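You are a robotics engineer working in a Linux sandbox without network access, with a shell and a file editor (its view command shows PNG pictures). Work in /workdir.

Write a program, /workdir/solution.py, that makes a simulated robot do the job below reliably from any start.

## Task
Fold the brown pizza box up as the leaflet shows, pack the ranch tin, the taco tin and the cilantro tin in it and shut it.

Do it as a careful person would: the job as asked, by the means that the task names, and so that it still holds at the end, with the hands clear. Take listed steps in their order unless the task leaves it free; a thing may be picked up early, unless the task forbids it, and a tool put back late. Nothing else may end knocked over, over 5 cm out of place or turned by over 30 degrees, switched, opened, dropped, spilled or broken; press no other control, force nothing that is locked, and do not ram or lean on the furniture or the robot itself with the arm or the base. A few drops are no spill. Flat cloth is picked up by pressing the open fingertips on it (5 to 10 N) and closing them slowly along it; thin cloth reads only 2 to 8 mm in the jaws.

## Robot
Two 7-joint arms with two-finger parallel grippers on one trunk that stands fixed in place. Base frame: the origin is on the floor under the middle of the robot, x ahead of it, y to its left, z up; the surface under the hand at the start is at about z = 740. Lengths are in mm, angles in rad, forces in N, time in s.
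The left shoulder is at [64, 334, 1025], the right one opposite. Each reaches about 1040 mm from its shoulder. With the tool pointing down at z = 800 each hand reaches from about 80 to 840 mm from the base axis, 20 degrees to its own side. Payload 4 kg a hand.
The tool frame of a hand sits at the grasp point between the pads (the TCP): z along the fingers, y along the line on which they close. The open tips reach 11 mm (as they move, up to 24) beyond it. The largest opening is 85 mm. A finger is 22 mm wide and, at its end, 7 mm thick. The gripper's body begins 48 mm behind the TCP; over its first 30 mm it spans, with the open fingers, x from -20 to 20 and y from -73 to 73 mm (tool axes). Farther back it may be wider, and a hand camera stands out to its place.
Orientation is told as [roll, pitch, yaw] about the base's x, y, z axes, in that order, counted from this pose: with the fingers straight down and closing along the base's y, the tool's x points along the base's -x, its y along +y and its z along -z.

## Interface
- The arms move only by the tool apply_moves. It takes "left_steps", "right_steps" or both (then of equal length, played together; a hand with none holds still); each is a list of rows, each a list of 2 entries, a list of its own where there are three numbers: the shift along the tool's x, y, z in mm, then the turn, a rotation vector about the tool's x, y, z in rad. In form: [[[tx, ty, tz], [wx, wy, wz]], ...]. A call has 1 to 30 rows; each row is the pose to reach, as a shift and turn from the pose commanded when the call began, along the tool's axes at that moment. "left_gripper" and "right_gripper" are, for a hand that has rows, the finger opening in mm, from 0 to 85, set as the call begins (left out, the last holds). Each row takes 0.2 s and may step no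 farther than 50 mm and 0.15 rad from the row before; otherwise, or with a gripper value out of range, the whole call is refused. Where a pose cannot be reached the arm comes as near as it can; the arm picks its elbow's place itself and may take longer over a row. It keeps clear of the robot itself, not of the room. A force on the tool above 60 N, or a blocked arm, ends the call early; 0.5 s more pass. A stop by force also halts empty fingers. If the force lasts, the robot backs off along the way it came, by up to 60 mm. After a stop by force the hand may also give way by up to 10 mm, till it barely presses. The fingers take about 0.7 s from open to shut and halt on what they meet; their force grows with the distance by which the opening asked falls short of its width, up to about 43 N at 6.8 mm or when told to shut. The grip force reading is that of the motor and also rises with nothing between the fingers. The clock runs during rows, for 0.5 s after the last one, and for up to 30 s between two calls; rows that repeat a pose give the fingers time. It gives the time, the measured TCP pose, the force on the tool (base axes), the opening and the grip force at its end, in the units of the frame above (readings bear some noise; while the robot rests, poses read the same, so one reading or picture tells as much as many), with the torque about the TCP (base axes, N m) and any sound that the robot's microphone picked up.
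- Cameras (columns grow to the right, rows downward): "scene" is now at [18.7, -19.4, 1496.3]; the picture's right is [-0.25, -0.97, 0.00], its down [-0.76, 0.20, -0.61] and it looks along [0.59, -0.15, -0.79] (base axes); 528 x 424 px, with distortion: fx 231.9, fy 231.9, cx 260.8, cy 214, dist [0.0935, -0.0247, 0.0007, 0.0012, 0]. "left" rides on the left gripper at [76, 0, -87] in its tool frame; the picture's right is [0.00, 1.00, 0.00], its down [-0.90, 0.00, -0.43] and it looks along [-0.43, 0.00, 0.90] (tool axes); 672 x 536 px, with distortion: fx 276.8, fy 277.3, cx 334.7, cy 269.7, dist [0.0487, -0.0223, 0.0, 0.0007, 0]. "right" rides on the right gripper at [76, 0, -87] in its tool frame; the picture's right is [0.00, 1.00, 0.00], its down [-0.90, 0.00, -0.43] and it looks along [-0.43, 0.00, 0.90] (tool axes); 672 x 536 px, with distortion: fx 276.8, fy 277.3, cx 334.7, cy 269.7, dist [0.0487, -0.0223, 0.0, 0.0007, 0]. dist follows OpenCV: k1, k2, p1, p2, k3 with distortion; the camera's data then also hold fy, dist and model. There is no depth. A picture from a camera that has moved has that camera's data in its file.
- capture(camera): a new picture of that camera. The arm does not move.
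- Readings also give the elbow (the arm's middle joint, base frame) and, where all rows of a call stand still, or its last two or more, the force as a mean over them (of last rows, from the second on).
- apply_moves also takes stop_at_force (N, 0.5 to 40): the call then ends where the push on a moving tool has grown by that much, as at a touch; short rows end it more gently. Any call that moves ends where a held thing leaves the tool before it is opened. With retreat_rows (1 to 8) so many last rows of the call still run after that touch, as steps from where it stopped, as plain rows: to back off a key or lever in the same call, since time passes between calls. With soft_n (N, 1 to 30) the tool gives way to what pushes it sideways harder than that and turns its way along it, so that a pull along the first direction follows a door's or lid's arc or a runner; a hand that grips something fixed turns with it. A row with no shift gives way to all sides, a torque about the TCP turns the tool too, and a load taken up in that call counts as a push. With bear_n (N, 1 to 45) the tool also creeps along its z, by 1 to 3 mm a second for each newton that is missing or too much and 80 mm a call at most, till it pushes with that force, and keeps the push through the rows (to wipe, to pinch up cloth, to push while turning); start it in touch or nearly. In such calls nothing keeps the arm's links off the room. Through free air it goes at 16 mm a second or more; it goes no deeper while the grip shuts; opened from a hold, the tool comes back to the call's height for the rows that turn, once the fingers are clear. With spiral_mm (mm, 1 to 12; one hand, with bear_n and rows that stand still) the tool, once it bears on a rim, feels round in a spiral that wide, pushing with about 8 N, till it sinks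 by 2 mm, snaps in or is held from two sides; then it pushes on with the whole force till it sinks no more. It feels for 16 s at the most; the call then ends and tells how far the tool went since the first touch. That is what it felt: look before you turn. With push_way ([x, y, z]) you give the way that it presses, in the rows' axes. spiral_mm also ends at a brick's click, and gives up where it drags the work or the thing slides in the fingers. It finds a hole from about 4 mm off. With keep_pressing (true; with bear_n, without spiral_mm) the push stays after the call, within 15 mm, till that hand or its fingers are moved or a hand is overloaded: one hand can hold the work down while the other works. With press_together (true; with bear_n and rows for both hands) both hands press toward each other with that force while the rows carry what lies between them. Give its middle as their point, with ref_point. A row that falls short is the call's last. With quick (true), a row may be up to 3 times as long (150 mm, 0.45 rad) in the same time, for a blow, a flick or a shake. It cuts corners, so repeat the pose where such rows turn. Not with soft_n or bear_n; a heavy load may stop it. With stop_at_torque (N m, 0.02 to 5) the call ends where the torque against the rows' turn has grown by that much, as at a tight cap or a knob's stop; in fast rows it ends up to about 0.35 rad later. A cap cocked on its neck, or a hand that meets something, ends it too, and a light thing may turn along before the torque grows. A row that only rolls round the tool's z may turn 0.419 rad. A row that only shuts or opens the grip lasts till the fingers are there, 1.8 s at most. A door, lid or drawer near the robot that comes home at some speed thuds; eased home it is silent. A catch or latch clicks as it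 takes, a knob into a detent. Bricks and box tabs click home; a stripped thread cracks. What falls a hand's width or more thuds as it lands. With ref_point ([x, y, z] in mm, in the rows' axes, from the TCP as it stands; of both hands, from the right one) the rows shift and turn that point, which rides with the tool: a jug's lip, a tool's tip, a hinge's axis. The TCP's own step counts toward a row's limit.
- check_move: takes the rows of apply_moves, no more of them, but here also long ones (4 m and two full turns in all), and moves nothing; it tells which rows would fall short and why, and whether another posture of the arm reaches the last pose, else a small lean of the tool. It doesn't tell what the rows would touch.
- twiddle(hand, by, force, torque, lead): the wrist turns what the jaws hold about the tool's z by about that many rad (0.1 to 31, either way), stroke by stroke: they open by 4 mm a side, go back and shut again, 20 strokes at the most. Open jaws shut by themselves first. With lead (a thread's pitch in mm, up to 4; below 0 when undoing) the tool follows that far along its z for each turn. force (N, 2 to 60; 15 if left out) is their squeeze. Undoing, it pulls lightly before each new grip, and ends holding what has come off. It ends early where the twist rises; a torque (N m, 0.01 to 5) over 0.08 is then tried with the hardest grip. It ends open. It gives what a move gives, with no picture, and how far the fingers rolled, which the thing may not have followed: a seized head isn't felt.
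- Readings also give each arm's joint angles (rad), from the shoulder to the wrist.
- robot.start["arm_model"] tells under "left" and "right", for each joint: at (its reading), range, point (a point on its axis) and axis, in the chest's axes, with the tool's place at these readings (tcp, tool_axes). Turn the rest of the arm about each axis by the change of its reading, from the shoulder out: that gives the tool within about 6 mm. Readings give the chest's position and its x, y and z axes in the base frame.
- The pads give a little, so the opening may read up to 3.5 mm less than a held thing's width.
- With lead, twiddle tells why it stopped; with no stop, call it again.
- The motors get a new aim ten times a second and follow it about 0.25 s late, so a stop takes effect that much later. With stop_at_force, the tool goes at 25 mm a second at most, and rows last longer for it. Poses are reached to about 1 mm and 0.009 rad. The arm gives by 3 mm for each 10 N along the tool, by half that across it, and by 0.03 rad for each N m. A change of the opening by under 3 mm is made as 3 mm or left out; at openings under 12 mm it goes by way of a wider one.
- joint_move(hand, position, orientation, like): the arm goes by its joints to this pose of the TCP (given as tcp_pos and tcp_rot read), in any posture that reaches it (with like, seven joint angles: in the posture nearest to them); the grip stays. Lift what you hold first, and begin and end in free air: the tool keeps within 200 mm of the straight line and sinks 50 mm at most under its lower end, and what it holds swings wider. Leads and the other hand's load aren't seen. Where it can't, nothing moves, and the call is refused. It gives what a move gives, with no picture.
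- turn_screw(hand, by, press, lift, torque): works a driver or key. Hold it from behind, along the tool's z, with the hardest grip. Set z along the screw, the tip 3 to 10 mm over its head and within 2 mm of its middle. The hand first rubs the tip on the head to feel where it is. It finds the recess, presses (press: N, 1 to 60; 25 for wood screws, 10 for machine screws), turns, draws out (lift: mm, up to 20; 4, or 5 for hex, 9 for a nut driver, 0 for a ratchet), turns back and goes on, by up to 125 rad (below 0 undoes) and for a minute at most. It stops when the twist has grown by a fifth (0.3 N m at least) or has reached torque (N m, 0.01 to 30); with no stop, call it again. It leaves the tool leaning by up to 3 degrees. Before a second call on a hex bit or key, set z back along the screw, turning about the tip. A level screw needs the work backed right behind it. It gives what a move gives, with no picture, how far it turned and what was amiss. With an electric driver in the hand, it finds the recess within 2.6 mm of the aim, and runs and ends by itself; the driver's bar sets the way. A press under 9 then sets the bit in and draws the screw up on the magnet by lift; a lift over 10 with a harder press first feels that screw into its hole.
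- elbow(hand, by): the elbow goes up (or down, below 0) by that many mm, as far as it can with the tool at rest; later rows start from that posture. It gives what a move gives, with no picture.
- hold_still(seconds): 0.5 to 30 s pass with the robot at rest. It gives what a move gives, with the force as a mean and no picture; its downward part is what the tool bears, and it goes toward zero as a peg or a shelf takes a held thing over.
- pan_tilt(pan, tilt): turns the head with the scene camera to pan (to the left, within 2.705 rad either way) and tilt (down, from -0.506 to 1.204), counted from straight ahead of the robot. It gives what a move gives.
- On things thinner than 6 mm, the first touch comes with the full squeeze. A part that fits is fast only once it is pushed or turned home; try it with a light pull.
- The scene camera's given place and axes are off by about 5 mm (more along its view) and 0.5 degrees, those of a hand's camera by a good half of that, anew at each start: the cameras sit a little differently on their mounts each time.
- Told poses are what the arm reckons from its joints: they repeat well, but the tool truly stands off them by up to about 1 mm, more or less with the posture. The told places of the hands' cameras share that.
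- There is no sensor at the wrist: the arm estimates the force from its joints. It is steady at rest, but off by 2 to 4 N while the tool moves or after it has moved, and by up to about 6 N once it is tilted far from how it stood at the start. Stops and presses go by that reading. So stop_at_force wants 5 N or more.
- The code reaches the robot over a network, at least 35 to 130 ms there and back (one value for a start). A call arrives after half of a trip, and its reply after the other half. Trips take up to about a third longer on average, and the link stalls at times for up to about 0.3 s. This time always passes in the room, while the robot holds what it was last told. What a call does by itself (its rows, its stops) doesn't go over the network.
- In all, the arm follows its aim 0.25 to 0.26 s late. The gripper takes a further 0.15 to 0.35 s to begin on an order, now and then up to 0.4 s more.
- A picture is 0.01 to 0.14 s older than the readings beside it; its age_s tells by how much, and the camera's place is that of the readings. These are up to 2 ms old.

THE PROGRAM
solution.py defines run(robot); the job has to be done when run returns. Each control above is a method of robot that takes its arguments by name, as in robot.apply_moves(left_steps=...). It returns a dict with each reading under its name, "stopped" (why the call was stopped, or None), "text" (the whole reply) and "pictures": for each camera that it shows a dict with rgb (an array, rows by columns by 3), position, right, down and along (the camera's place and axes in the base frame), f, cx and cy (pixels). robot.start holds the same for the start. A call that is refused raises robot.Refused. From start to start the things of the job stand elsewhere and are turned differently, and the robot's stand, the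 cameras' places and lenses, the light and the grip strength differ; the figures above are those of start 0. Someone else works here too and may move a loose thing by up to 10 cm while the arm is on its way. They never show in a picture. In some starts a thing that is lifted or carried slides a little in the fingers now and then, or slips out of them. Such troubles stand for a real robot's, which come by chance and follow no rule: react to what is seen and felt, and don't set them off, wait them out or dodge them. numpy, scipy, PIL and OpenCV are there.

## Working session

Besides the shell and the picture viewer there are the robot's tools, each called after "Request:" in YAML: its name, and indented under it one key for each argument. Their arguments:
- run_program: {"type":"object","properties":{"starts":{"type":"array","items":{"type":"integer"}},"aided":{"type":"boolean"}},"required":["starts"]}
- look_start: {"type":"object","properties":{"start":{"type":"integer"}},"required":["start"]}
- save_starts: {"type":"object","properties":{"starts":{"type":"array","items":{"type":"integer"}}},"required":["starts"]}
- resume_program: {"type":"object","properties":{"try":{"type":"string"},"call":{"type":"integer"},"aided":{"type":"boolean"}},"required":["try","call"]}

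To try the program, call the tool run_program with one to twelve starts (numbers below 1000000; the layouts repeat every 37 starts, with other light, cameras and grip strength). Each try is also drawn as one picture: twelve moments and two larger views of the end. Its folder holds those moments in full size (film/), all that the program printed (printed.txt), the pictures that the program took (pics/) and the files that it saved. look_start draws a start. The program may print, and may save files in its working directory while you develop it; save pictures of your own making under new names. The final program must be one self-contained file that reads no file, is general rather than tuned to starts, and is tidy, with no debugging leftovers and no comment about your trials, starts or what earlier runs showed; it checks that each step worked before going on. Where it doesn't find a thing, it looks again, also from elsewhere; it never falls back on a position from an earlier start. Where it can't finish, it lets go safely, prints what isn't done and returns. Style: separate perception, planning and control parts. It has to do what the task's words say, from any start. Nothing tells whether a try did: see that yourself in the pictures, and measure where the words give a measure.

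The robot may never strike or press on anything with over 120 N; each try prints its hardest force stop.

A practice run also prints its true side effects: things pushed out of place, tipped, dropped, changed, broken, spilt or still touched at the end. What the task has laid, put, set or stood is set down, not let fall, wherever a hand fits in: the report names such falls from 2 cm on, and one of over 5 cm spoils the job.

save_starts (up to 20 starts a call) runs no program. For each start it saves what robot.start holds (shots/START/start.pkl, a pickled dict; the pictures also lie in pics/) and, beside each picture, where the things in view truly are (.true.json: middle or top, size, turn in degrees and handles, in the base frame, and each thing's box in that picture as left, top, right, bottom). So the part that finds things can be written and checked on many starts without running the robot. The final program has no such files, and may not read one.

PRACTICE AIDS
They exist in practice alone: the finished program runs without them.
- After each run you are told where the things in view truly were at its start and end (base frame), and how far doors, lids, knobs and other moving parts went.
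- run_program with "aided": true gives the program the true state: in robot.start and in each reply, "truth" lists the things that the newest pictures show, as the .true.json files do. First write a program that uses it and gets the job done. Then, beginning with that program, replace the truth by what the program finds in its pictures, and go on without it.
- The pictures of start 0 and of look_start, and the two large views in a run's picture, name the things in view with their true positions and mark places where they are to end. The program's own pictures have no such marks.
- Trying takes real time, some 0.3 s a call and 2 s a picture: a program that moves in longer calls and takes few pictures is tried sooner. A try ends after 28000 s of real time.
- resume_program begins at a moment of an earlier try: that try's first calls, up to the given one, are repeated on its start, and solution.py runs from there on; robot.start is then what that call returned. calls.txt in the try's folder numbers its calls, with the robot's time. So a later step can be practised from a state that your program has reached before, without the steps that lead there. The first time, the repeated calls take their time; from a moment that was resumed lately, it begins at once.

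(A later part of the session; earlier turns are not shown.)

```bash
cd /workdir && cat dev/lib3.py
```

```text
DETAIL=0; SEEN={}
UP=np.array([0,0,1.])
def comp(A,h,pose):
    K=A.K[h]; q,_=K.ik(pose); p,R,pt,ax=K.fk(q); J=np.cross(ax,p-pt).T
    return J/np.array([880,500,750,1500,290,290,290])@J.T/1e3
def T(A,h,B,p,R,F=None,off=CORNER,gap=0):
    pose=B.tip(p,R,reach_of(gap),off)
    if F is None: return pose
    return pose[0]-comp(A,h,pose)@B.R@np.array(F,float),pose[1]
def both(A,B,tag):
    s=tag
    for h in ('left','right'):
        p,R=A.meas(h)
        if np.abs(SEEN.get(h,0)-np.r_[p,A.force(h)/2]).max()<1.5: continue
        SEEN[h]=np.r_[p,A.force(h)/2]; s+=f" | {h[0]} {B.loc(p+R@[11,0,reach_of(A.last[h+'_finger_gap'])]).round(1)} F{(B.R.T@A.force(h)).round(0)} g{A.last[h+'_finger_gap']:.0f}"
    import json
    with open('raw.txt','a') as f:
        for h in ('left','right'): f.write(json.dumps([tag,h,A.last[h+'_joint angles'],(A.meas(h)[0]-A.cmd[h][0]).tolist(),A.force(h).tolist(),A.last[h+'_wrist_torque']])+'\n')
    ex=' '.join(l for l in A.last['text'].split('\n') if any(w in l for w in('sound','heard','click','short')))[:200]
    st=state(A.last).split(' '); new=[x for x in st if x not in SEEN.get('st',[])]; SEEN['st']=st
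    print(s,'|',*new,'t',A.last['time_s'],ex)

def ang(A,k): return tru(A.last).get(k,{'now':-1})['now']
class Hold:
    def __init__(s,A,B,h,p,N=45,high=75):
        s.A,s.B,s.h=A,B,h; s.R=RL if h=='left' else RR; s.p=np.array([p[0],p[1],2.5]); s.fix=np.zeros(3)
        t=lambda dz:T(A,h,B,s.p+UP*dz,s.R)
        s.N=min(N,31/np.linalg.norm(comp(A,h,t(0))[:,2]))
        A.go(h,t(high),t(15),t(4),t(0),*[s.pose(scale=k) for k in (.33,.66,1)],grip=0)
        s.fix[:2]=np.clip(-1.1*(B.R.T@A.force(h))[:2],-7,7); s.lean((0,0)); both(A,B,'hold'); assert not A.last['stopped']
    def lean(s,F):
        s.A.go(s.h,s.pose((F[0],F[1],0))); s.at=s.A.meas(s.h)[0]
    def drift(s): return (s.B.R.T@(s.A.meas(s.h)[0]-s.at))*[1,1,0]
    def pose(s,F=(0,0,0),scale=1): return T(s.A,s.h,s.B,s.p,s.R,np.array(F)+(UP*s.N+s.fix)*scale)
    def off(s,up=85):
        s.p=s.p+s.drift(); t=lambda dz:T(s.A,s.h,s.B,s.p+UP*dz,s.R)
        s.A.go(s.h,s.pose(scale=.5),t(0),t(10),t(up))
def lift(A,B,h,hinge,d,L,R,half,N,off=CORNER,top=42,step=6):
    d=np.array([d[0],d[1],0.]); P=np.array([hinge[0],hinge[1],0.])
    t=lambda p,F=None:T(A,h,B,p,R,F,off)
    s=P-d*(L+half+7); e=P-d*(L+half)
    A.go(h,t(s+UP*75),t(s+UP*15),t(s+UP*3),t(s,UP*3),t(e-d*1,UP*3-d*2),grip=0); both(A,B,' down')
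    dw=B.R@d; p0,Rw=A.cmd[h]
    c=comp(A,h,(p0,Rw))@(dw*N); c-=dw*(c@dw)
    rows=[(p0+c*k,Rw) for k in (.3,.6,.9,1,1)]
    for a in np.arange(step,top+.1,step):
        a*=D; rows.append((p0+c+dw*L*(1-np.cos(a))+UP*(L*np.sin(a)+min(3,a*30)),Rw))
    A.play({h:rows+rows[-1:]*2},bear_n=N,push_way=(Rw.T@dw).tolist()); both(A,B,' lifted')
    if not SEEN.get('txt'): SEEN['txt']=1; print([l for l in A.last['text'].split('\n') if not l.startswith(('left_','right_','chest','truth','head'))][:6])
    p,_=A.meas(h); A.cmd[h]=(p-comp(A,h,(p,Rw))@A.force(h),Rw)
    A.go(h,(p-dw*L*.1-UP*L*.1,Rw),t(s-d*3+UP*L*.45),t(s-d*4+UP*10),step=12); print(' err',(A.meas(h)[0]-A.cmd[h][0]).round(1),end=''); A.cmd[h]=(A.meas(h)[0],Rw); both(A,B,' let go')
def sweeper(A,B,h,hinge,d,L,R,half,off=CORNER):
    d=np.array([d[0],d[1],0.]); P=np.array([hinge[0],hinge[1],0.])
    def sweep(a,n):
        th=a; a=a*D; tan=d*np.sin(a)+UP*np.cos(a); rad=-d*np.cos(a)+UP*np.sin(a)
        if th<=90:
            p=P+rad*L-tan*1.5+UP*(1.5-14)-d*half; p[2]=max(p[2],1.5); F=-d*n*(1+np.cos(a))-UP*n*np.cos(a)*.3
        else:
            r=np.interp(th,[90,135,175],[L-14,L-11,L-8]); p=P+rad*r-tan*1.5+UP*1.5-d*half; F=-tan*n
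        return T(A,h,B,p,R,F,off)
    return sweep
ANGS=(23,29,36,44,53,64,77,90,102,114,126,138,150,162)
def over(A,B,h,sw,end,dwell=0):
    A.go(h,sw(14,-2),sw(16,0),sw(17,2.5),sw(18,5),*[sw(a,5) for a in ANGS if a<end-4],sw(end,5),sw(end,5)); both(A,B,' over')
    if dwell: A.last=A.r.hold_still(seconds=dwell)
    A.go(h,*[sw(a,0) for a in (155,135,115,98,80,62) if a<end-10]); p,R=A.cmd[h]; A.go(h,(p+UP*65,R)); both(A,B,' back')
def fold(A,B,H,h,key,hinge,d,L,R,half,N,end,dwell,off=CORNER):
    H.lean(np.array(d)*9)
    for i in range(2):
        lift(A,B,h,np.array(hinge)+H.drift()[:2],d,L,R,half,N+3*i,off)
        if ang(A,key)>10: break
    else: raise Exception(key)
    print('drift',H.drift().round(1))
    over(A,B,h,sweeper(A,B,h,np.array(hinge)+H.drift()[:2],d,L,R,half,off),end,dwell)
def ear(A,B,h,sx,sy,last=80):
    R=RL if h=='left' else RR
    t=lambda x,y,z=22:T(A,h,B,[sx*x,sy*y,z],R,off=(0,0))
    y0=122 if sy<0 else 117
    A.go(h,t(128,y0,85),t(128,y0),t(95,y0),t(70,108),t(57,86),t(60,62),t(72,48),*[t(last,45)]*10,step=18); both(A,B,f'ear {sx} {sy}')
    A.go(h,t(70,50),t(58,66),t(56,88),t(62,108),t(66,118),t(66,118,85),step=25); both(A,B,' off')
def nudge(A,B,sx):
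    t=lambda x,z:T(A,'right',B,[sx*x,-30,z],RR)
    A.go('right',t(135,95),t(135,32),t(110,32),t(96,32),t(96,32),t(115,32),t(125,40),t(125,95),step=25); both(A,B,'nudge')
def both2(A,B,tag,h='right',off=(0,0)):
    p,R=A.meas(h); g=A.last[h+'_finger_gap']; r=reach_of(g)
    t=tru(A.last)
    s=' '.join(f"{sh}={t[k]['now']:.0f}" for k,sh in zip(KEYS,SH) if k in t and abs(t[k]['now'])>0.6)
    b=t.get(''); 
    ex=' '.join(l for l in A.last['text'].split('\n') if any(w in l for w in('sound','heard','click','short')))[:200]
    print(tag,B.loc(p+R@[off[0],off[1],r]).round(1),'F',(B.R.T@A.force(h)).round(0),f'g{g:.0f}/{A.last[h+"_grasp_force"]:.0f}',s,(B.loc(b['centre']).round(0),b['tilt']) if b else '',ex)
def rel(A,h,shifts,**kw):
    Rw=A.cmd[h][1]
    A.last=A.r.apply_moves(**{h+'_steps':[[(Rw.T@np.array(s,float)).tolist(),[0,0,0]] for s in shifts]},**kw)
    if A.last['stopped']: print('STOP',A.last['stopped'][:150])
def lift(A,B,h,hinge,d,L,R,half,N,off=CORNER,hs=((2,4,6,8,11,14,18,22,26,30,34,34),),Lr=None):
    d=np.array([d[0],d[1],0.]); P=np.array([hinge[0],hinge[1],0.]); Lr=Lr or L
    t=lambda p,F=None:T(A,h,B,p,R,F,off)
    s=P-d*(L+half+7); e=P-d*(L+half)
    A.go(h,t(s+UP*75),t(s+UP*15),t(s+UP*3),t(s,UP*3),t(e-d*1,UP*3-d*2),t(e,UP*3-d*6),grip=0); both2(A,B,' down',h,off)
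    dw=B.R@d; p0,Rw=A.cmd[h]
    c=comp(A,h,(p0,Rw))@(dw*(N-6)); c-=dw*(c@dw); way=(Rw.T@dw).tolist()
    rel(A,h,[c*k for k in (.3,.6,.8,.9,1,1,1)],bear_n=N,push_way=way); both2(A,B,' loaded',h,off)
    z0=0; arc=lambda z:UP*z+dw*(Lr-np.sqrt(Lr*Lr-max(0,z-3)**2))
    for zs in hs:
        rel(A,h,[arc(z)-arc(z0) for z in zs],bear_n=N,push_way=way); z0=zs[-1]; both2(A,B,' lifted',h,off)
    p,_=A.meas(h); A.cmd[h]=(p-comp(A,h,(p,Rw))@A.force(h),Rw)
    A.go(h,(p-dw*5-UP*4,Rw),t(s-d*3+UP*z0*.6),t(s-d*4+UP*10),step=12); print(' err',(A.meas(h)[0]-A.cmd[h][0]).round(1),end=''); A.cmd[h]=(A.meas(h)[0],Rw); both2(A,B,' let go',h,off)
def front_up(A,B):
    lift(A,B,'right',(0,-86.6),(0,1),104.1,ori(180,0),5,16,off=(0,0),hs=((2,4,6,8,11,14,17,20,23,26,29,29),),Lr=70)
    b=20*D; R=ori(180,20); n=np.array([0,np.cos(b),np.sin(b)]); ax=np.array([0,np.sin(b),-np.cos(b)])
    def sw(a,push):
        a*=D; e=np.array([0,-86.6-103*np.cos(a),103*np.sin(a)])
        u=min(14,(e[2]-5*n[2]-3.5)/np.cos(b))
        return T(A,'right',B,e-n*(5-push)+ax*u,R,off=(0,0))
    A.go('right',sw(6,-12),sw(6,-3),sw(8,1),sw(11,4),*[sw(a,4) for a in (15,20,25,31,37,44)]); both2(A,B,'44')
    A.go('right',*[sw(a,3) for a in (53,64,77,88)]); both2(A,B,'88')
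def side(A,B,H,sx,end=150,Nend=25,dwell=8):
    h='right'; d=(-sx,0); hinge=np.array((sx*91.4,-20.)); H.lean(np.array(d)*9)
    lift(A,B,h,hinge+H.drift()[:2],d,49.6,RR,5,17,hs=((2,4,6,8,11,14,17,20,23,26,29,32,32),))
    sw=sweeper(A,B,h,hinge+H.drift()[:2],d,49.6,RR,5)
    A.go(h,sw(14,-2),sw(16,0),sw(17,2.5),sw(18,5),*[sw(a,5) for a in ANGS if a<130],sw(134,6),sw(140,Nend*.5),sw(145,Nend*.75),sw(end,Nend),sw(end,Nend)); both2(A,B,' over',h,CORNER)
    A.last=A.r.hold_still(seconds=dwell); both2(A,B,' dwelt',h,CORNER)
    A.go(h,sw(143,Nend*.4),*[sw(a,0) for a in (135,115,98,80,66)]); p,R=A.cmd[h]; A.go(h,(p+UP*65,R)); both2(A,B,' back',h,CORNER)
def side(A,B,H,sx,goal=151):
    h='right'; d=(-sx,0); hinge=np.array((sx*91.4,-20.)); H.lean(np.array(d)*9)
    lift(A,B,h,hinge+H.drift()[:2],d,49.6,RR,5,17,hs=((2,4,6,8,11,14,17,20,23,26,29,32,32),))
    hg=hinge+H.drift()[:2]; sw=sweeper(A,B,h,hg,d,49.6,RR,5)
    A.go(h,sw(14,-2),sw(16,0),sw(17,2.5),sw(18,5),*[sw(a,5) for a in ANGS if a<130],sw(134,6),sw(140,12),sw(144,18),sw(144,18)); both2(A,B,' over',h,CORNER)
    aim=144
    for i in range(5):
        p=tipof(A,h,B); est=177.5-np.arctan2(p[2]-1.5,sx*(hg[0]-p[0])+5)/D
        aim+=np.clip(0.8*(goal-est),-6,4)
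        A.go(h,*[sw(aim,18)]*4); both2(A,B,f' est {est:.0f} aim {aim:.0f}',h,CORNER)
    A.go(h,sw(141,6),*[sw(a,0) for a in (135,115,98,80,66)]); p,R=A.cmd[h]; A.go(h,(p+UP*65,R)); both2(A,B,' back',h,CORNER)
def ear(A,B,h,sx,sy,last=80):
    R=RL if h=='left' else RR
    t=lambda x,y,z=22:T(A,h,B,[sx*x,sy*y,z],R,off=(0,0))
    y0=122 if sy<0 else 117
    A.go(h,t(145,92,85),t(145,92),t(135,108),t(118,y0),t(95,y0),t(70,108),t(57,86),t(60,62),t(72,48),*[t(last,45)]*10,step=20); both(A,B,f'ear {sx} {sy}')
    A.go(h,t(70,50),t(58,66),t(56,88),t(62,108),t(66,118),t(66,118,85),step=25); both(A,B,' off')
def nudge(A,B,sx):
    t=lambda x,z:T(A,'right',B,[sx*x,-30,z],RR)
    A.go('right',t(135,95),t(135,32),t(110,32),t(97,32),t(97,32),t(115,32),t(125,40),t(125,95),step=25); both(A,B,'nudge')
def roll(A,B,verbose=True):
    h='right'; R=ori(180,0)
    def t(yp,z,g,F=None): return T(A,h,B,[0,yp-g/2,z],R,F,off=(0,0),gap=g)
    def step(tag,*ps,grip=None):
        A.go(h,*ps,grip=grip,step=15); both2(A,B,tag)
    step('back',t(-103,88,0),t(-112,88,0))
    step('open',*[A.cmd[h]]*5,grip=44)
    step('over',t(-86,90,44),t(-72,85,44),t(-60,76,44),t(-51,66,44),t(-46,55,44),t(-45,45,44),t(-46,36,44),t(-48,29,44))
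    step('g34',*[t(-56,23,34)]*4,grip=34)
    step('g24',*[t(-65,18,24)]*4,grip=24)
    step('g15',*[t(-74,14,15)]*4,grip=15)
    step('g0',*[t(-83.2,14,0)]*6,grip=4)
    A.last=A.r.hold_still(seconds=2); both2(A,B,'held')
    step('open',*[A.cmd[h]]*5,grip=30)
    step('up',t(-68,90,30))
def roll(A,B,verbose=True):
    h='right'; R=ori(180,0)
    def t(yp,z,g,F=None): return T(A,h,B,[0,yp-g/2,z],R,F,off=(0,0),gap=g)
    def step(tag,*ps,grip=None):
        A.go(h,*ps,grip=grip,step=15)
        if A.last['stopped']: A.go(h,*ps[-2:],grip=grip,step=15)
        both2(A,B,tag)
    step('back',t(-103,88,0),t(-112,88,0))
    step('open',*[A.cmd[h]]*5,grip=44)
    step('over',t(-86,90,44),t(-72,85,44),t(-60,76,44),t(-51,66,44),t(-46,55,44),t(-45,45,44),t(-46,36,44),t(-48,29,44))
    step('g34',*[t(-56,20,34)]*4,grip=34)
    step('g27',t(-62,14,27),t(-62,8,27),t(-62,5,27),t(-62,5,27),grip=27)
    step('g0',*[t(-69,6,20)]*6,grip=0)
    for i in range(2): step('again',*[t(-69,6,20)]*6,grip=0)
    if A.last[h+'_finger_gap']>13:
        step('up3',*[t(-69,9,20)]*6)
    if A.last[h+'_finger_gap']>13:
        step('up6',*[t(-69,12,20)]*6)
    if A.last[h+'_finger_gap']>13:
        step('push',*[t(-69,9,20,(0,12,0))]*8)
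    if A.last[h+'_finger_gap']>13:
        step('pull',*[t(-69,9,20,(0,-12,0))]*8)
    step('centre',*[t(-76,9,14)]*4)
    step('open',*[A.cmd[h]]*5,grip=30)
    step('up',t(-68,90,30))
HS=((2,4,6,8,11,14,17,20,23,26,26),)
def tab(A,B,H,key,hinge,d,L,R,half,end,dwell,off=CORNER,N=16):
    H.lean(np.array(d)*7)
    for i in range(2):
        lift(A,B,'left',np.array(hinge)+H.drift()[:2],d,L,R,half,N+3*i,off,hs=HS)
        if ang(A,key)>8: break
    else: raise Exception(key)
    over(A,B,'left',sweeper(A,B,'left',np.array(hinge)+H.drift()[:2],d,L,R,half,off),end,dwell)
def lidpose(A,B,th,R=RL,push=2,x=0,r=138):
    lam=min(th/2,15) if th<=105 else th-90; be=(th-lam)*D; a=th*D
    u=np.array([0,np.cos(a),np.sin(a)]); n=np.array([0,-np.sin(a),np.cos(a)]); hg=np.array([x,86.6+49*np.cos(be),1.5+49*np.sin(be)])
    zt=R[:,2]; fn=-R[:,0]*np.sign(R[1,0])
    if n@zt<0:
        e=hg+u*164-n*1.5; o=min(22,(e[2]-11*fn[2]-4)/-zt[2]); p=e-fn*(11-push)+zt*o
    else:
        c=hg+u*r-n*1.5; p=c-n*(11*abs(n@fn)-push)
    return T(A,'left',B,p,R,off=(0,0))
class WallHold(Hold):
    def __init__(s,A,B,N=20):
        s.A,s.B,s.h=A,B,'right'; s.R=RR; s.p=np.array([0,-100.6,48.]); s.fix=np.zeros(3); s.N=N
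        t=lambda dz:T(A,s.h,B,s.p+UP*dz,s.R)
        A.go(s.h,t(50),t(15),t(4),t(0),*[s.pose(scale=k) for k in (.33,.66,1)],grip=0); s.lean((0,0)); both(A,B,'hold')
def lid_up(A,B):
    h='left'; R=ori(270,2); d=np.array([0,-1.,0]); N=8
    t=lambda p,F=None:T(A,h,B,p,R,F,(0,0)); e=np.array([0,311.,0]); s=e-d*35
    A.go(h,t(s+UP*75),t(s+UP*15),t(s+UP*3),t(s,UP*1),t(e-d*20,UP*1),t(e-d*10,UP*1-d*2),t(e-d*1,UP*2-d*3),t(e,UP*2-d*5),grip=0); both2(A,B,' down',h)
    dw=B.R@d; p0,Rw=A.cmd[h]; way=(Rw.T@dw).tolist()
    rel(A,h,[np.zeros(3)]*4,bear_n=N,push_way=way); both2(A,B,' loaded',h)
    arc=lambda z:UP*z+dw*(170-np.sqrt(170**2-max(0,z-3)**2))
    rel(A,h,[arc(z) for z in (3,6,10,15,20,27,34,41,48,55,62,69,76,82,88,94,100,105,110,110)],bear_n=N,push_way=way); both2(A,B,' lifted',h)
    p,_=A.meas(h); A.cmd[h]=(p-comp(A,h,(p,Rw))@A.force(h),Rw); c=tipof(A,h,B,24,(0,0))
    A.go(h,T(A,h,B,c+[0,-12,0],ori(270,-4),off=(0,0)),T(A,h,B,c+[0,-24,3],ori(270,-10),off=(0,0)),step=6); both2(A,B,' under',h)
def lidpose(A,B,th,R=RL,push=2,x=0,r=125,lam0=18):
    lam=min(th,lam0) if th<=90+lam0 else th-90; be=(th-lam)*D; a=th*D
    u=np.array([0,np.cos(a),np.sin(a)]); n=np.array([0,-np.sin(a),np.cos(a)]); hg=np.array([x,86.6+49*np.cos(be),1.5+49*np.sin(be)])
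    zt=R[:,2]; fn=-R[:,0]*np.sign(R[1,0])
    if n@zt<0:
        e=hg+u*164-n*1.5; o=min(164-r,(e[2]-11*fn[2]-4)/-zt[2]); p=e-fn*(11-push)+zt*o
    else:
        c=hg+u*r-n*1.5; p=c-n*(11*abs(n@fn)-push)
    return T(A,'left',B,p,R,off=(0,0))
def lid_up(A,B):
    h='left'; R=ori(270,2); d=np.array([0,-1.,0]); N=8
    t=lambda p,F=None:T(A,h,B,p,R,F,(0,0)); e=np.array([0,311.,0]); s=e-d*35
    A.go(h,t(s+UP*75),t(s+UP*15),t(s+UP*3),t(s,UP*1),t(e-d*20,UP*1),t(e-d*10,UP*1-d*2),t(e-d*1,UP*2-d*3),t(e,UP*2-d*5),grip=0); both2(A,B,' down',h)
    dw=B.R@d; p0,Rw=A.cmd[h]; way=(Rw.T@dw).tolist()
    rel(A,h,[np.zeros(3)]*4,bear_n=N,push_way=way); both2(A,B,' loaded',h)
    arc=lambda z:UP*z+dw*(160-np.sqrt(160**2-max(0,z-3)**2))
    rel(A,h,[arc(z) for z in (3,6,10,15,20,27,34,41,48,55,62,69,76,82,88,94,100,105,110,114,118,120,120)],bear_n=N,push_way=way); both2(A,B,' lifted',h)
    p,_=A.meas(h); A.cmd[h]=(p-comp(A,h,(p,Rw))@A.force(h),Rw); c=tipof(A,h,B,24,(0,0))
    A.go(h,t(c+[0,10,-8]),t(c+[0,35,-35]),t([0,325,50]),lidpose(A,B,12,push=-22),step=15); both2(A,B,' let go',h)
def wallpose(A,B,lean,N=18,Fy=0,dz=0,y=-87.5):
    return T(A,'right',B,[0,y,52+dz],ori(90,lean),(0,Fy,N),off=(0,0))
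def lid_up(A,B):
    h='left'; R=ori(270,2); d=np.array([0,-1.,0]); N=7
    t=lambda p,F=None:T(A,h,B,p,R,F,(0,0)); e=np.array([0,311.,0]); s=e-d*35
    A.go(h,t(s+UP*75),t(s+UP*15),t(s+UP*3),t(s,UP*1),t(e-d*20,UP*1),t(e-d*10,UP*1-d*2),t(e-d*1,UP*2-d*3),t(e,UP*2-d*5),grip=0); both2(A,B,' down',h)
    dw=B.R@d; p0,Rw=A.cmd[h]; way=(Rw.T@dw).tolist()
    arc=lambda z:UP*z+dw*(165-np.sqrt(165**2-max(0,z-3)**2))
    rel(A,h,[arc(z) for z in (0,0,3,6,10,15,20,27,34,41,48,55,62,69,76,82,88,94,100,105,110,114,118,120)],bear_n=N,push_way=way); both2(A,B,' lifted',h)
    p,_=A.meas(h); A.cmd[h]=(p-comp(A,h,(p,Rw))@A.force(h),Rw)
    A.go(h,t([0,225,152]),t([0,195,172]),t([0,162,186]),t([0,130,192]),t([0,130,192]),t([0,130,192]),step=15); both2(A,B,' upright',h)
    A.go(h,t([0,162,186]),t([0,195,172]),t([0,230,160]),t([0,330,150]),t([0,345,120]),lidpose(A,B,17,push=-25),step=25); both2(A,B,' let go',h)
def lidpose(A,B,th,push=2,x=0,r=125,lam0=18):
    R=ori(270,-np.interp(th,[55,85],[30,15]))
    lam=min(th,lam0) if th<=90+lam0 else th-90; be=(th-lam)*D; a=th*D
    u=np.array([0,np.cos(a),np.sin(a)]); n=np.array([0,-np.sin(a),np.cos(a)]); hg=np.array([x,86.6+49*np.cos(be),1.5+49*np.sin(be)])
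    zt=R[:,2]; fn=-R[:,0]*np.sign(R[1,0])
    if n@zt<0:
        e=hg+u*164-n*1.5; o=min(np.interp(th,[30,60],[28,164-r]),(e[2]-11*fn[2]-14)/-zt[2]); p=e-fn*(11-push)+zt*o
    else:
        c=hg+u*r-n*1.5; p=c-n*(11*abs(n@fn)-push)
    return T(A,'left',B,p,R,off=(0,0))
def lid_up(A,B,top=60):
    h='left'
    def t(th,back=0,g=0):
        Q=rot([1,0,0],th*D); R=ori(270,-25+th); H=np.array([0,86.6,1.5])
        p=H+Q@(np.array([-86.,235,16])-H)
        return B.tip(p-R[:,2]*back,R,24,(0,0))
    A.go(h,t(0,90),t(0,40),t(0),grip=30,step=30); both2(A,B,' at wing',h)
    A.go(h,*[t(0)]*4,grip=0); both2(A,B,' pinched',h)
    A.go(h,*[t(a) for a in np.arange(4,top+1,4)],*[t(top)]*8); both2(A,B,' raised',h)
    A.go(h,*[t(a) for a in np.arange(top-6,top-25,-6)]); both2(A,B,' eased',h)
    A.go(h,*[A.cmd[h]]*4,grip=30); both2(A,B,' open',h)
    A.go(h,t(top-24,70),B.tip([-40,250,220],RL),B.tip([0,350,170],RL),lidpose(A,B,17,push=-25),step=40); both2(A,B,' behind',h)
    A.go(h,*[A.cmd[h]]*2,grip=0)
def lidface(A,B,th,push=2,r=85,lam0=10,lean=30):
    R=ori(270,-lean)
    lam=min(th,lam0) if th<=90+lam0 else th-90; be=(th-lam)*D; a=th*D
    u=np.array([0,np.cos(a),np.sin(a)]); n=np.array([0,-np.sin(a),np.cos(a)]); hg=np.array([0,86.6+49*np.cos(be),1.5+49*np.sin(be)])
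    fn=-R[:,0]*np.sign(R[1,0])
    s=np.sign(n@fn) if abs(n@fn)>1e-6 else 1
    p=hg+u*r-n*(1.5-push)-fn*11*(1 if th<180-lean else -1)+ (u*0 if th<180-lean else -u*0)
    if th>=180-lean: p=hg+u*r-n*(1.5-push)-fn*11+(-n)*22*abs(n@fn)
    return T(A,'left',B,p,R,off=(0,0))
```

```bash
cd /workdir && for r in 025 030 034 047 048 049; do d=$(ls -d runs/$r*); echo "=== $d"; ls $d | tr '\n' ' '; echo; f=$(find $d -name solution.py | head -1); awk '/^def run\(robot\)/{p=1} p' $f; done
```

```text
=== runs/025_start24
calls.txt film film.png log.txt pics printed.txt raw.txt solution.py 
def run(robot):
    A=Arms(robot)
    B=true_frame(robot.start)
    posture(A,'left',B.tip([0,60,130],RL,11))
    posture(A,'right',B.tip([100,-100,130],RR))
    A.play({h:[A.cmd[h]]*3 for h in A.cmd},{'left':0,'right':0})
    H=Hold(A,B,'left',(0,35))
    see(A,'right')
    fold(A,B,H,'right','right side',(91.4,-20),(-1,0),49.6,RR,5,18,132,5)
    A.go('right',B.tip([100,-90,100],RR),B.tip([-150,-90,100],RR))
    see(A,'right')
    B=refit(A)
    fold(A,B,H,'right','left side',(-91.4,-20),(1,0),49.6,RR,5,18,132,5)
    A.go('right',B.tip([-130,-100,100],RR))
    H.off()
    A.go('left',B.tip([0,130,100],RL))
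    see(A,'left'); B=refit(A)
    H=Hold(A,B,'right',(0,-35),N=18)
    ear(A,B,'left',1,1)
    ear(A,B,'left',-1,1)
    H.off()
    A.go('right',B.tip([0,-150,120],RR))
    H=Hold(A,B,'left',(0,35),N=25)
    see(A,'right')
    ear(A,B,'right',-1,-1); nudge(A,B,-1)
    A.go('right',B.tip([-110,-120,100],RR))
    ear(A,B,'right',1,-1); nudge(A,B,1)
    H.off()
    A.go('right',B.tip([100,-150,120],RR),B.tip([0,-200,120],ori(180,0)))
    see(A,'right')
=== runs/030_start24
calls.txt film film.png log.txt pics printed.txt raw.txt solution.py 
def run(robot):
    A=Arms(robot)
    see(A,'right')
    B=refit(A)
    H=Hold(A,B,'left',(0,35))
    side(A,B,H,1)
    A.go('right',B.tip([100,-90,100],RR),B.tip([-150,-90,100],RR))
    see(A,'right')
    B=refit(A)
    side(A,B,H,-1)
    A.go('right',B.tip([-130,-100,100],RR))
    H.off()
    A.go('left',B.tip([0,130,100],RL))
    see(A,'left'); B=refit(A)
    H=Hold(A,B,'right',(0,-35),N=18)
    ear(A,B,'left',1,1)
    ear(A,B,'left',-1,1)
    H.off()
    A.go('right',B.tip([0,-150,120],RR))
    H=Hold(A,B,'left',(0,35),N=25)
    see(A,'right')
    ear(A,B,'right',-1,-1); nudge(A,B,-1)
    A.go('right',B.tip([-110,-120,100],RR))
    ear(A,B,'right',1,-1); nudge(A,B,1)
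    H.off()
    A.go('right',B.tip([100,-150,120],RR),B.tip([0,-200,120],ori(180,0)))
    see(A,'right')
=== runs/034_start24
calls.txt film film.png log.txt pics printed.txt raw.txt solution.py 
def run(robot):
    A=Arms(robot)
    A.last=robot.elbow(hand='right',by=60); A.show('right'); print(A.last['right_elbow'],A.last['text'][:200])
    see(A,'right'); B=refit(A)
    H=Hold(A,B,'left',(0,25))
    H.lean((0,9))
    front_up(A,B); A.show('right')
    H.lean((0,0))
    roll(A,B)
    A.go('right',T(A,'right',B,[0,-150,130],ori(180,0),off=(0,0)))
    H.off()
    see(A,'right')
=== runs/047_start24
calls.txt film film.png log.txt pics printed.txt raw.txt solution.py 
def run(robot):
    A=Arms(robot)
    see(A,'right'); B=refit(A)
    A.go('left',B.tip([0,290,130],RL))
    R=ori(180,0); t=lambda y,z:T(A,'right',B,[0,y,z],R,off=(0,0))
    A.go('right',t(-83,100),t(-83,25),grip=30)
    A.go('right',*[t(-83,25)]*4,grip=0); both2(A,B,'pinch')
    A.go('right',t(-83-90,25.5),step=15); both2(A,B,'moved')
    A.go('right',*[A.cmd['right']]*4,grip=30)
    A.go('right',t(-173,100)); see(A,'right'); B=refit(A); print(B.o,B.yaw/D)
    A.go('right',B.tip([0,-88,140],RR),grip=0)
    A.last=robot.elbow(hand='right',by=60)
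    W=lambda l,N=20,Fy=-5,**k:wallpose(A,B,l,N,Fy*min(1,N/20),**k)
    A.go('right',W(0,0,dz=30),W(0,0,dz=5),W(0,0),W(0,8),W(0,16),W(0,24),W(0,24),W(0,8),W(0,0,dz=10),W(0,0,dz=60)); both(A,B,'pressed')
    A.go('left',B.tip([0,330,130],RL))
    A.go('right',B.tip([0,195,140],RR)); A.show('right')
    H=Hold(A,B,'right',(0,195),N=35,high=100)
    see(A,'left')
    tab(A,B,H,'right lid wing',(87,240),(-1,0),41,RL,5,168,4)
    A.go('left',B.tip([110,290,110],RL),B.tip([-130,290,110],RL))
    tab(A,B,H,'left lid wing',(-87,240),(1,0),41,RL,5,168,4)
    A.go('left',B.tip([-110,290,110],RL),B.tip([0,340,110],RL)); see(A,'left')
    tab(A,B,H,'lid flap',(0,298.5),(0,-1),40.2,ori(270,2),11,115,3,(0,0))
    A.go('left',B.tip([0,340,110],RL))
    H.off(110)
    A.go('right',B.tip([0,150,140],RR),B.tip([0,-88,140],RR)); see(A,'left')
=== runs/048_start24
calls.txt film film.png log.txt pics printed.txt raw.txt solution.py 
def run(robot):
    A=Arms(robot)
    see(A,'right'); B=refit(A)
    W=lambda l,N=20,Fy=-5,**k:wallpose(A,B,l,N,Fy*min(1,N/20),**k)
    A.go('right',W(15,0,dz=30),W(15,0,dz=5),W(15,0),W(15,8),W(15,16),W(15,20),W(20),W(25)); both(A,B,'hold')
    lid_up(A,B,64)
    for aa in ((13,20,26,33,40,50,60),(70,80,90,100),(110,120,130,140)):
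        A.go('left',*[lidpose(A,B,a,push=2) for a in aa],step=20); both(A,B,f'{aa[-1]}')
    see(A,'right')
    if ang(A,'back wall')<30: return
    for a in (150,154,156):
        A.go('left',lidpose(A,B,a),step=15); both(A,B,f'{a}')
    see(A,'right')
    for l,a in ((18,154),(11,151),(4,149),(-3,148)):
        A.play({'left':[lidpose(A,B,a)]*2,'right':[W(l+3.5),W(l)]}); both(A,B,f'{l} {a}')
    see(A,'right')
    for a in (153,157,161,165,169,172):
        A.go('left',lidpose(A,B,a),step=15); both(A,B,f'{a}')
    A.go('right',W(6),W(15)); both(A,B,'lean')
    for a in (176,179,181):
        A.go('left',lidpose(A,B,a),step=15); both(A,B,f'{a}')
    see(A,'right')
    p,R=A.cmd['left']; A.go('left',(p+UP*10,R),(p+UP*100,R),step=20); both(A,B,'left up')
    A.go('right',W(15,8),W(15,0),W(15,0,dz=10),W(15,0,dz=80)); both(A,B,'right up')
    see(A,'right')
    for i in range(2):
        A.last=robot.hold_still(seconds=8); both(A,B,'wait')
    see(A,'right'); print(ang(A,'lid'),ang(A,'back wall'),ang(A,'lid flap'))
=== runs/049_start24
calls.txt film film.png log.txt pics printed.txt raw.txt solution.py 
def run(robot):
    A=Arms(robot)
    B=Frame(507.2,-59.8,-4.5*D)
    W=lambda l,N=20,Fy=-5,**k:wallpose(A,B,l,N,Fy*min(1,N/20),**k)
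    A.cmd['right']=W(25)
    A.go('left',*[lidpose(A,B,a,push=2) for a in (108,115,115,115,115,115,115)],step=20); both(A,B,'115')
    A.go('left',*[lidpose(A,B,a,push=0) for a in (100,85,70,55,40)],step=30); both(A,B,'back')
    A.last=robot.hold_still(seconds=10); both(A,B,'rest')
    A.go('left',lidface(A,B,40,push=-10),*[lidface(A,B,a) for a in (50,60,70,80,90,100,110)],step=20); both(A,B,'110')
    A.go('left',*[lidface(A,B,a) for a in (120,130,140,150,154)],step=20); both(A,B,'154')
    see(A,'right')
    for l,a in ((18,153),(11,151),(4,149),(-3,148)):
        A.play({'left':[lidface(A,B,a)]*2,'right':[W(l+3.5),W(l)]}); both(A,B,f'{l} {a}')
    for a in (153,157,161,165,169,172):
        A.go('left',lidface(A,B,a),step=15); both(A,B,f'{a}')
    A.go('right',W(6),W(15)); both(A,B,'lean')
    for a in (176,179,181):
        A.go('left',lidface(A,B,a),step=15); both(A,B,f'{a}')
    see(A,'right')
    p,R=A.cmd['left']; A.go('left',(p+UP*10,R),(p+UP*100,R),step=20); both(A,B,'left up')
    A.go('right',W(15,8),W(15,0),W(15,0,dz=10),W(15,0,dz=80)); both(A,B,'right up')
    see(A,'right')
    for i in range(2):
        A.last=robot.hold_still(seconds=8); both(A,B,'wait')
    see(A,'right'); print(ang(A,'lid'),ang(A,'back wall'),ang(A,'lid flap'))
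```

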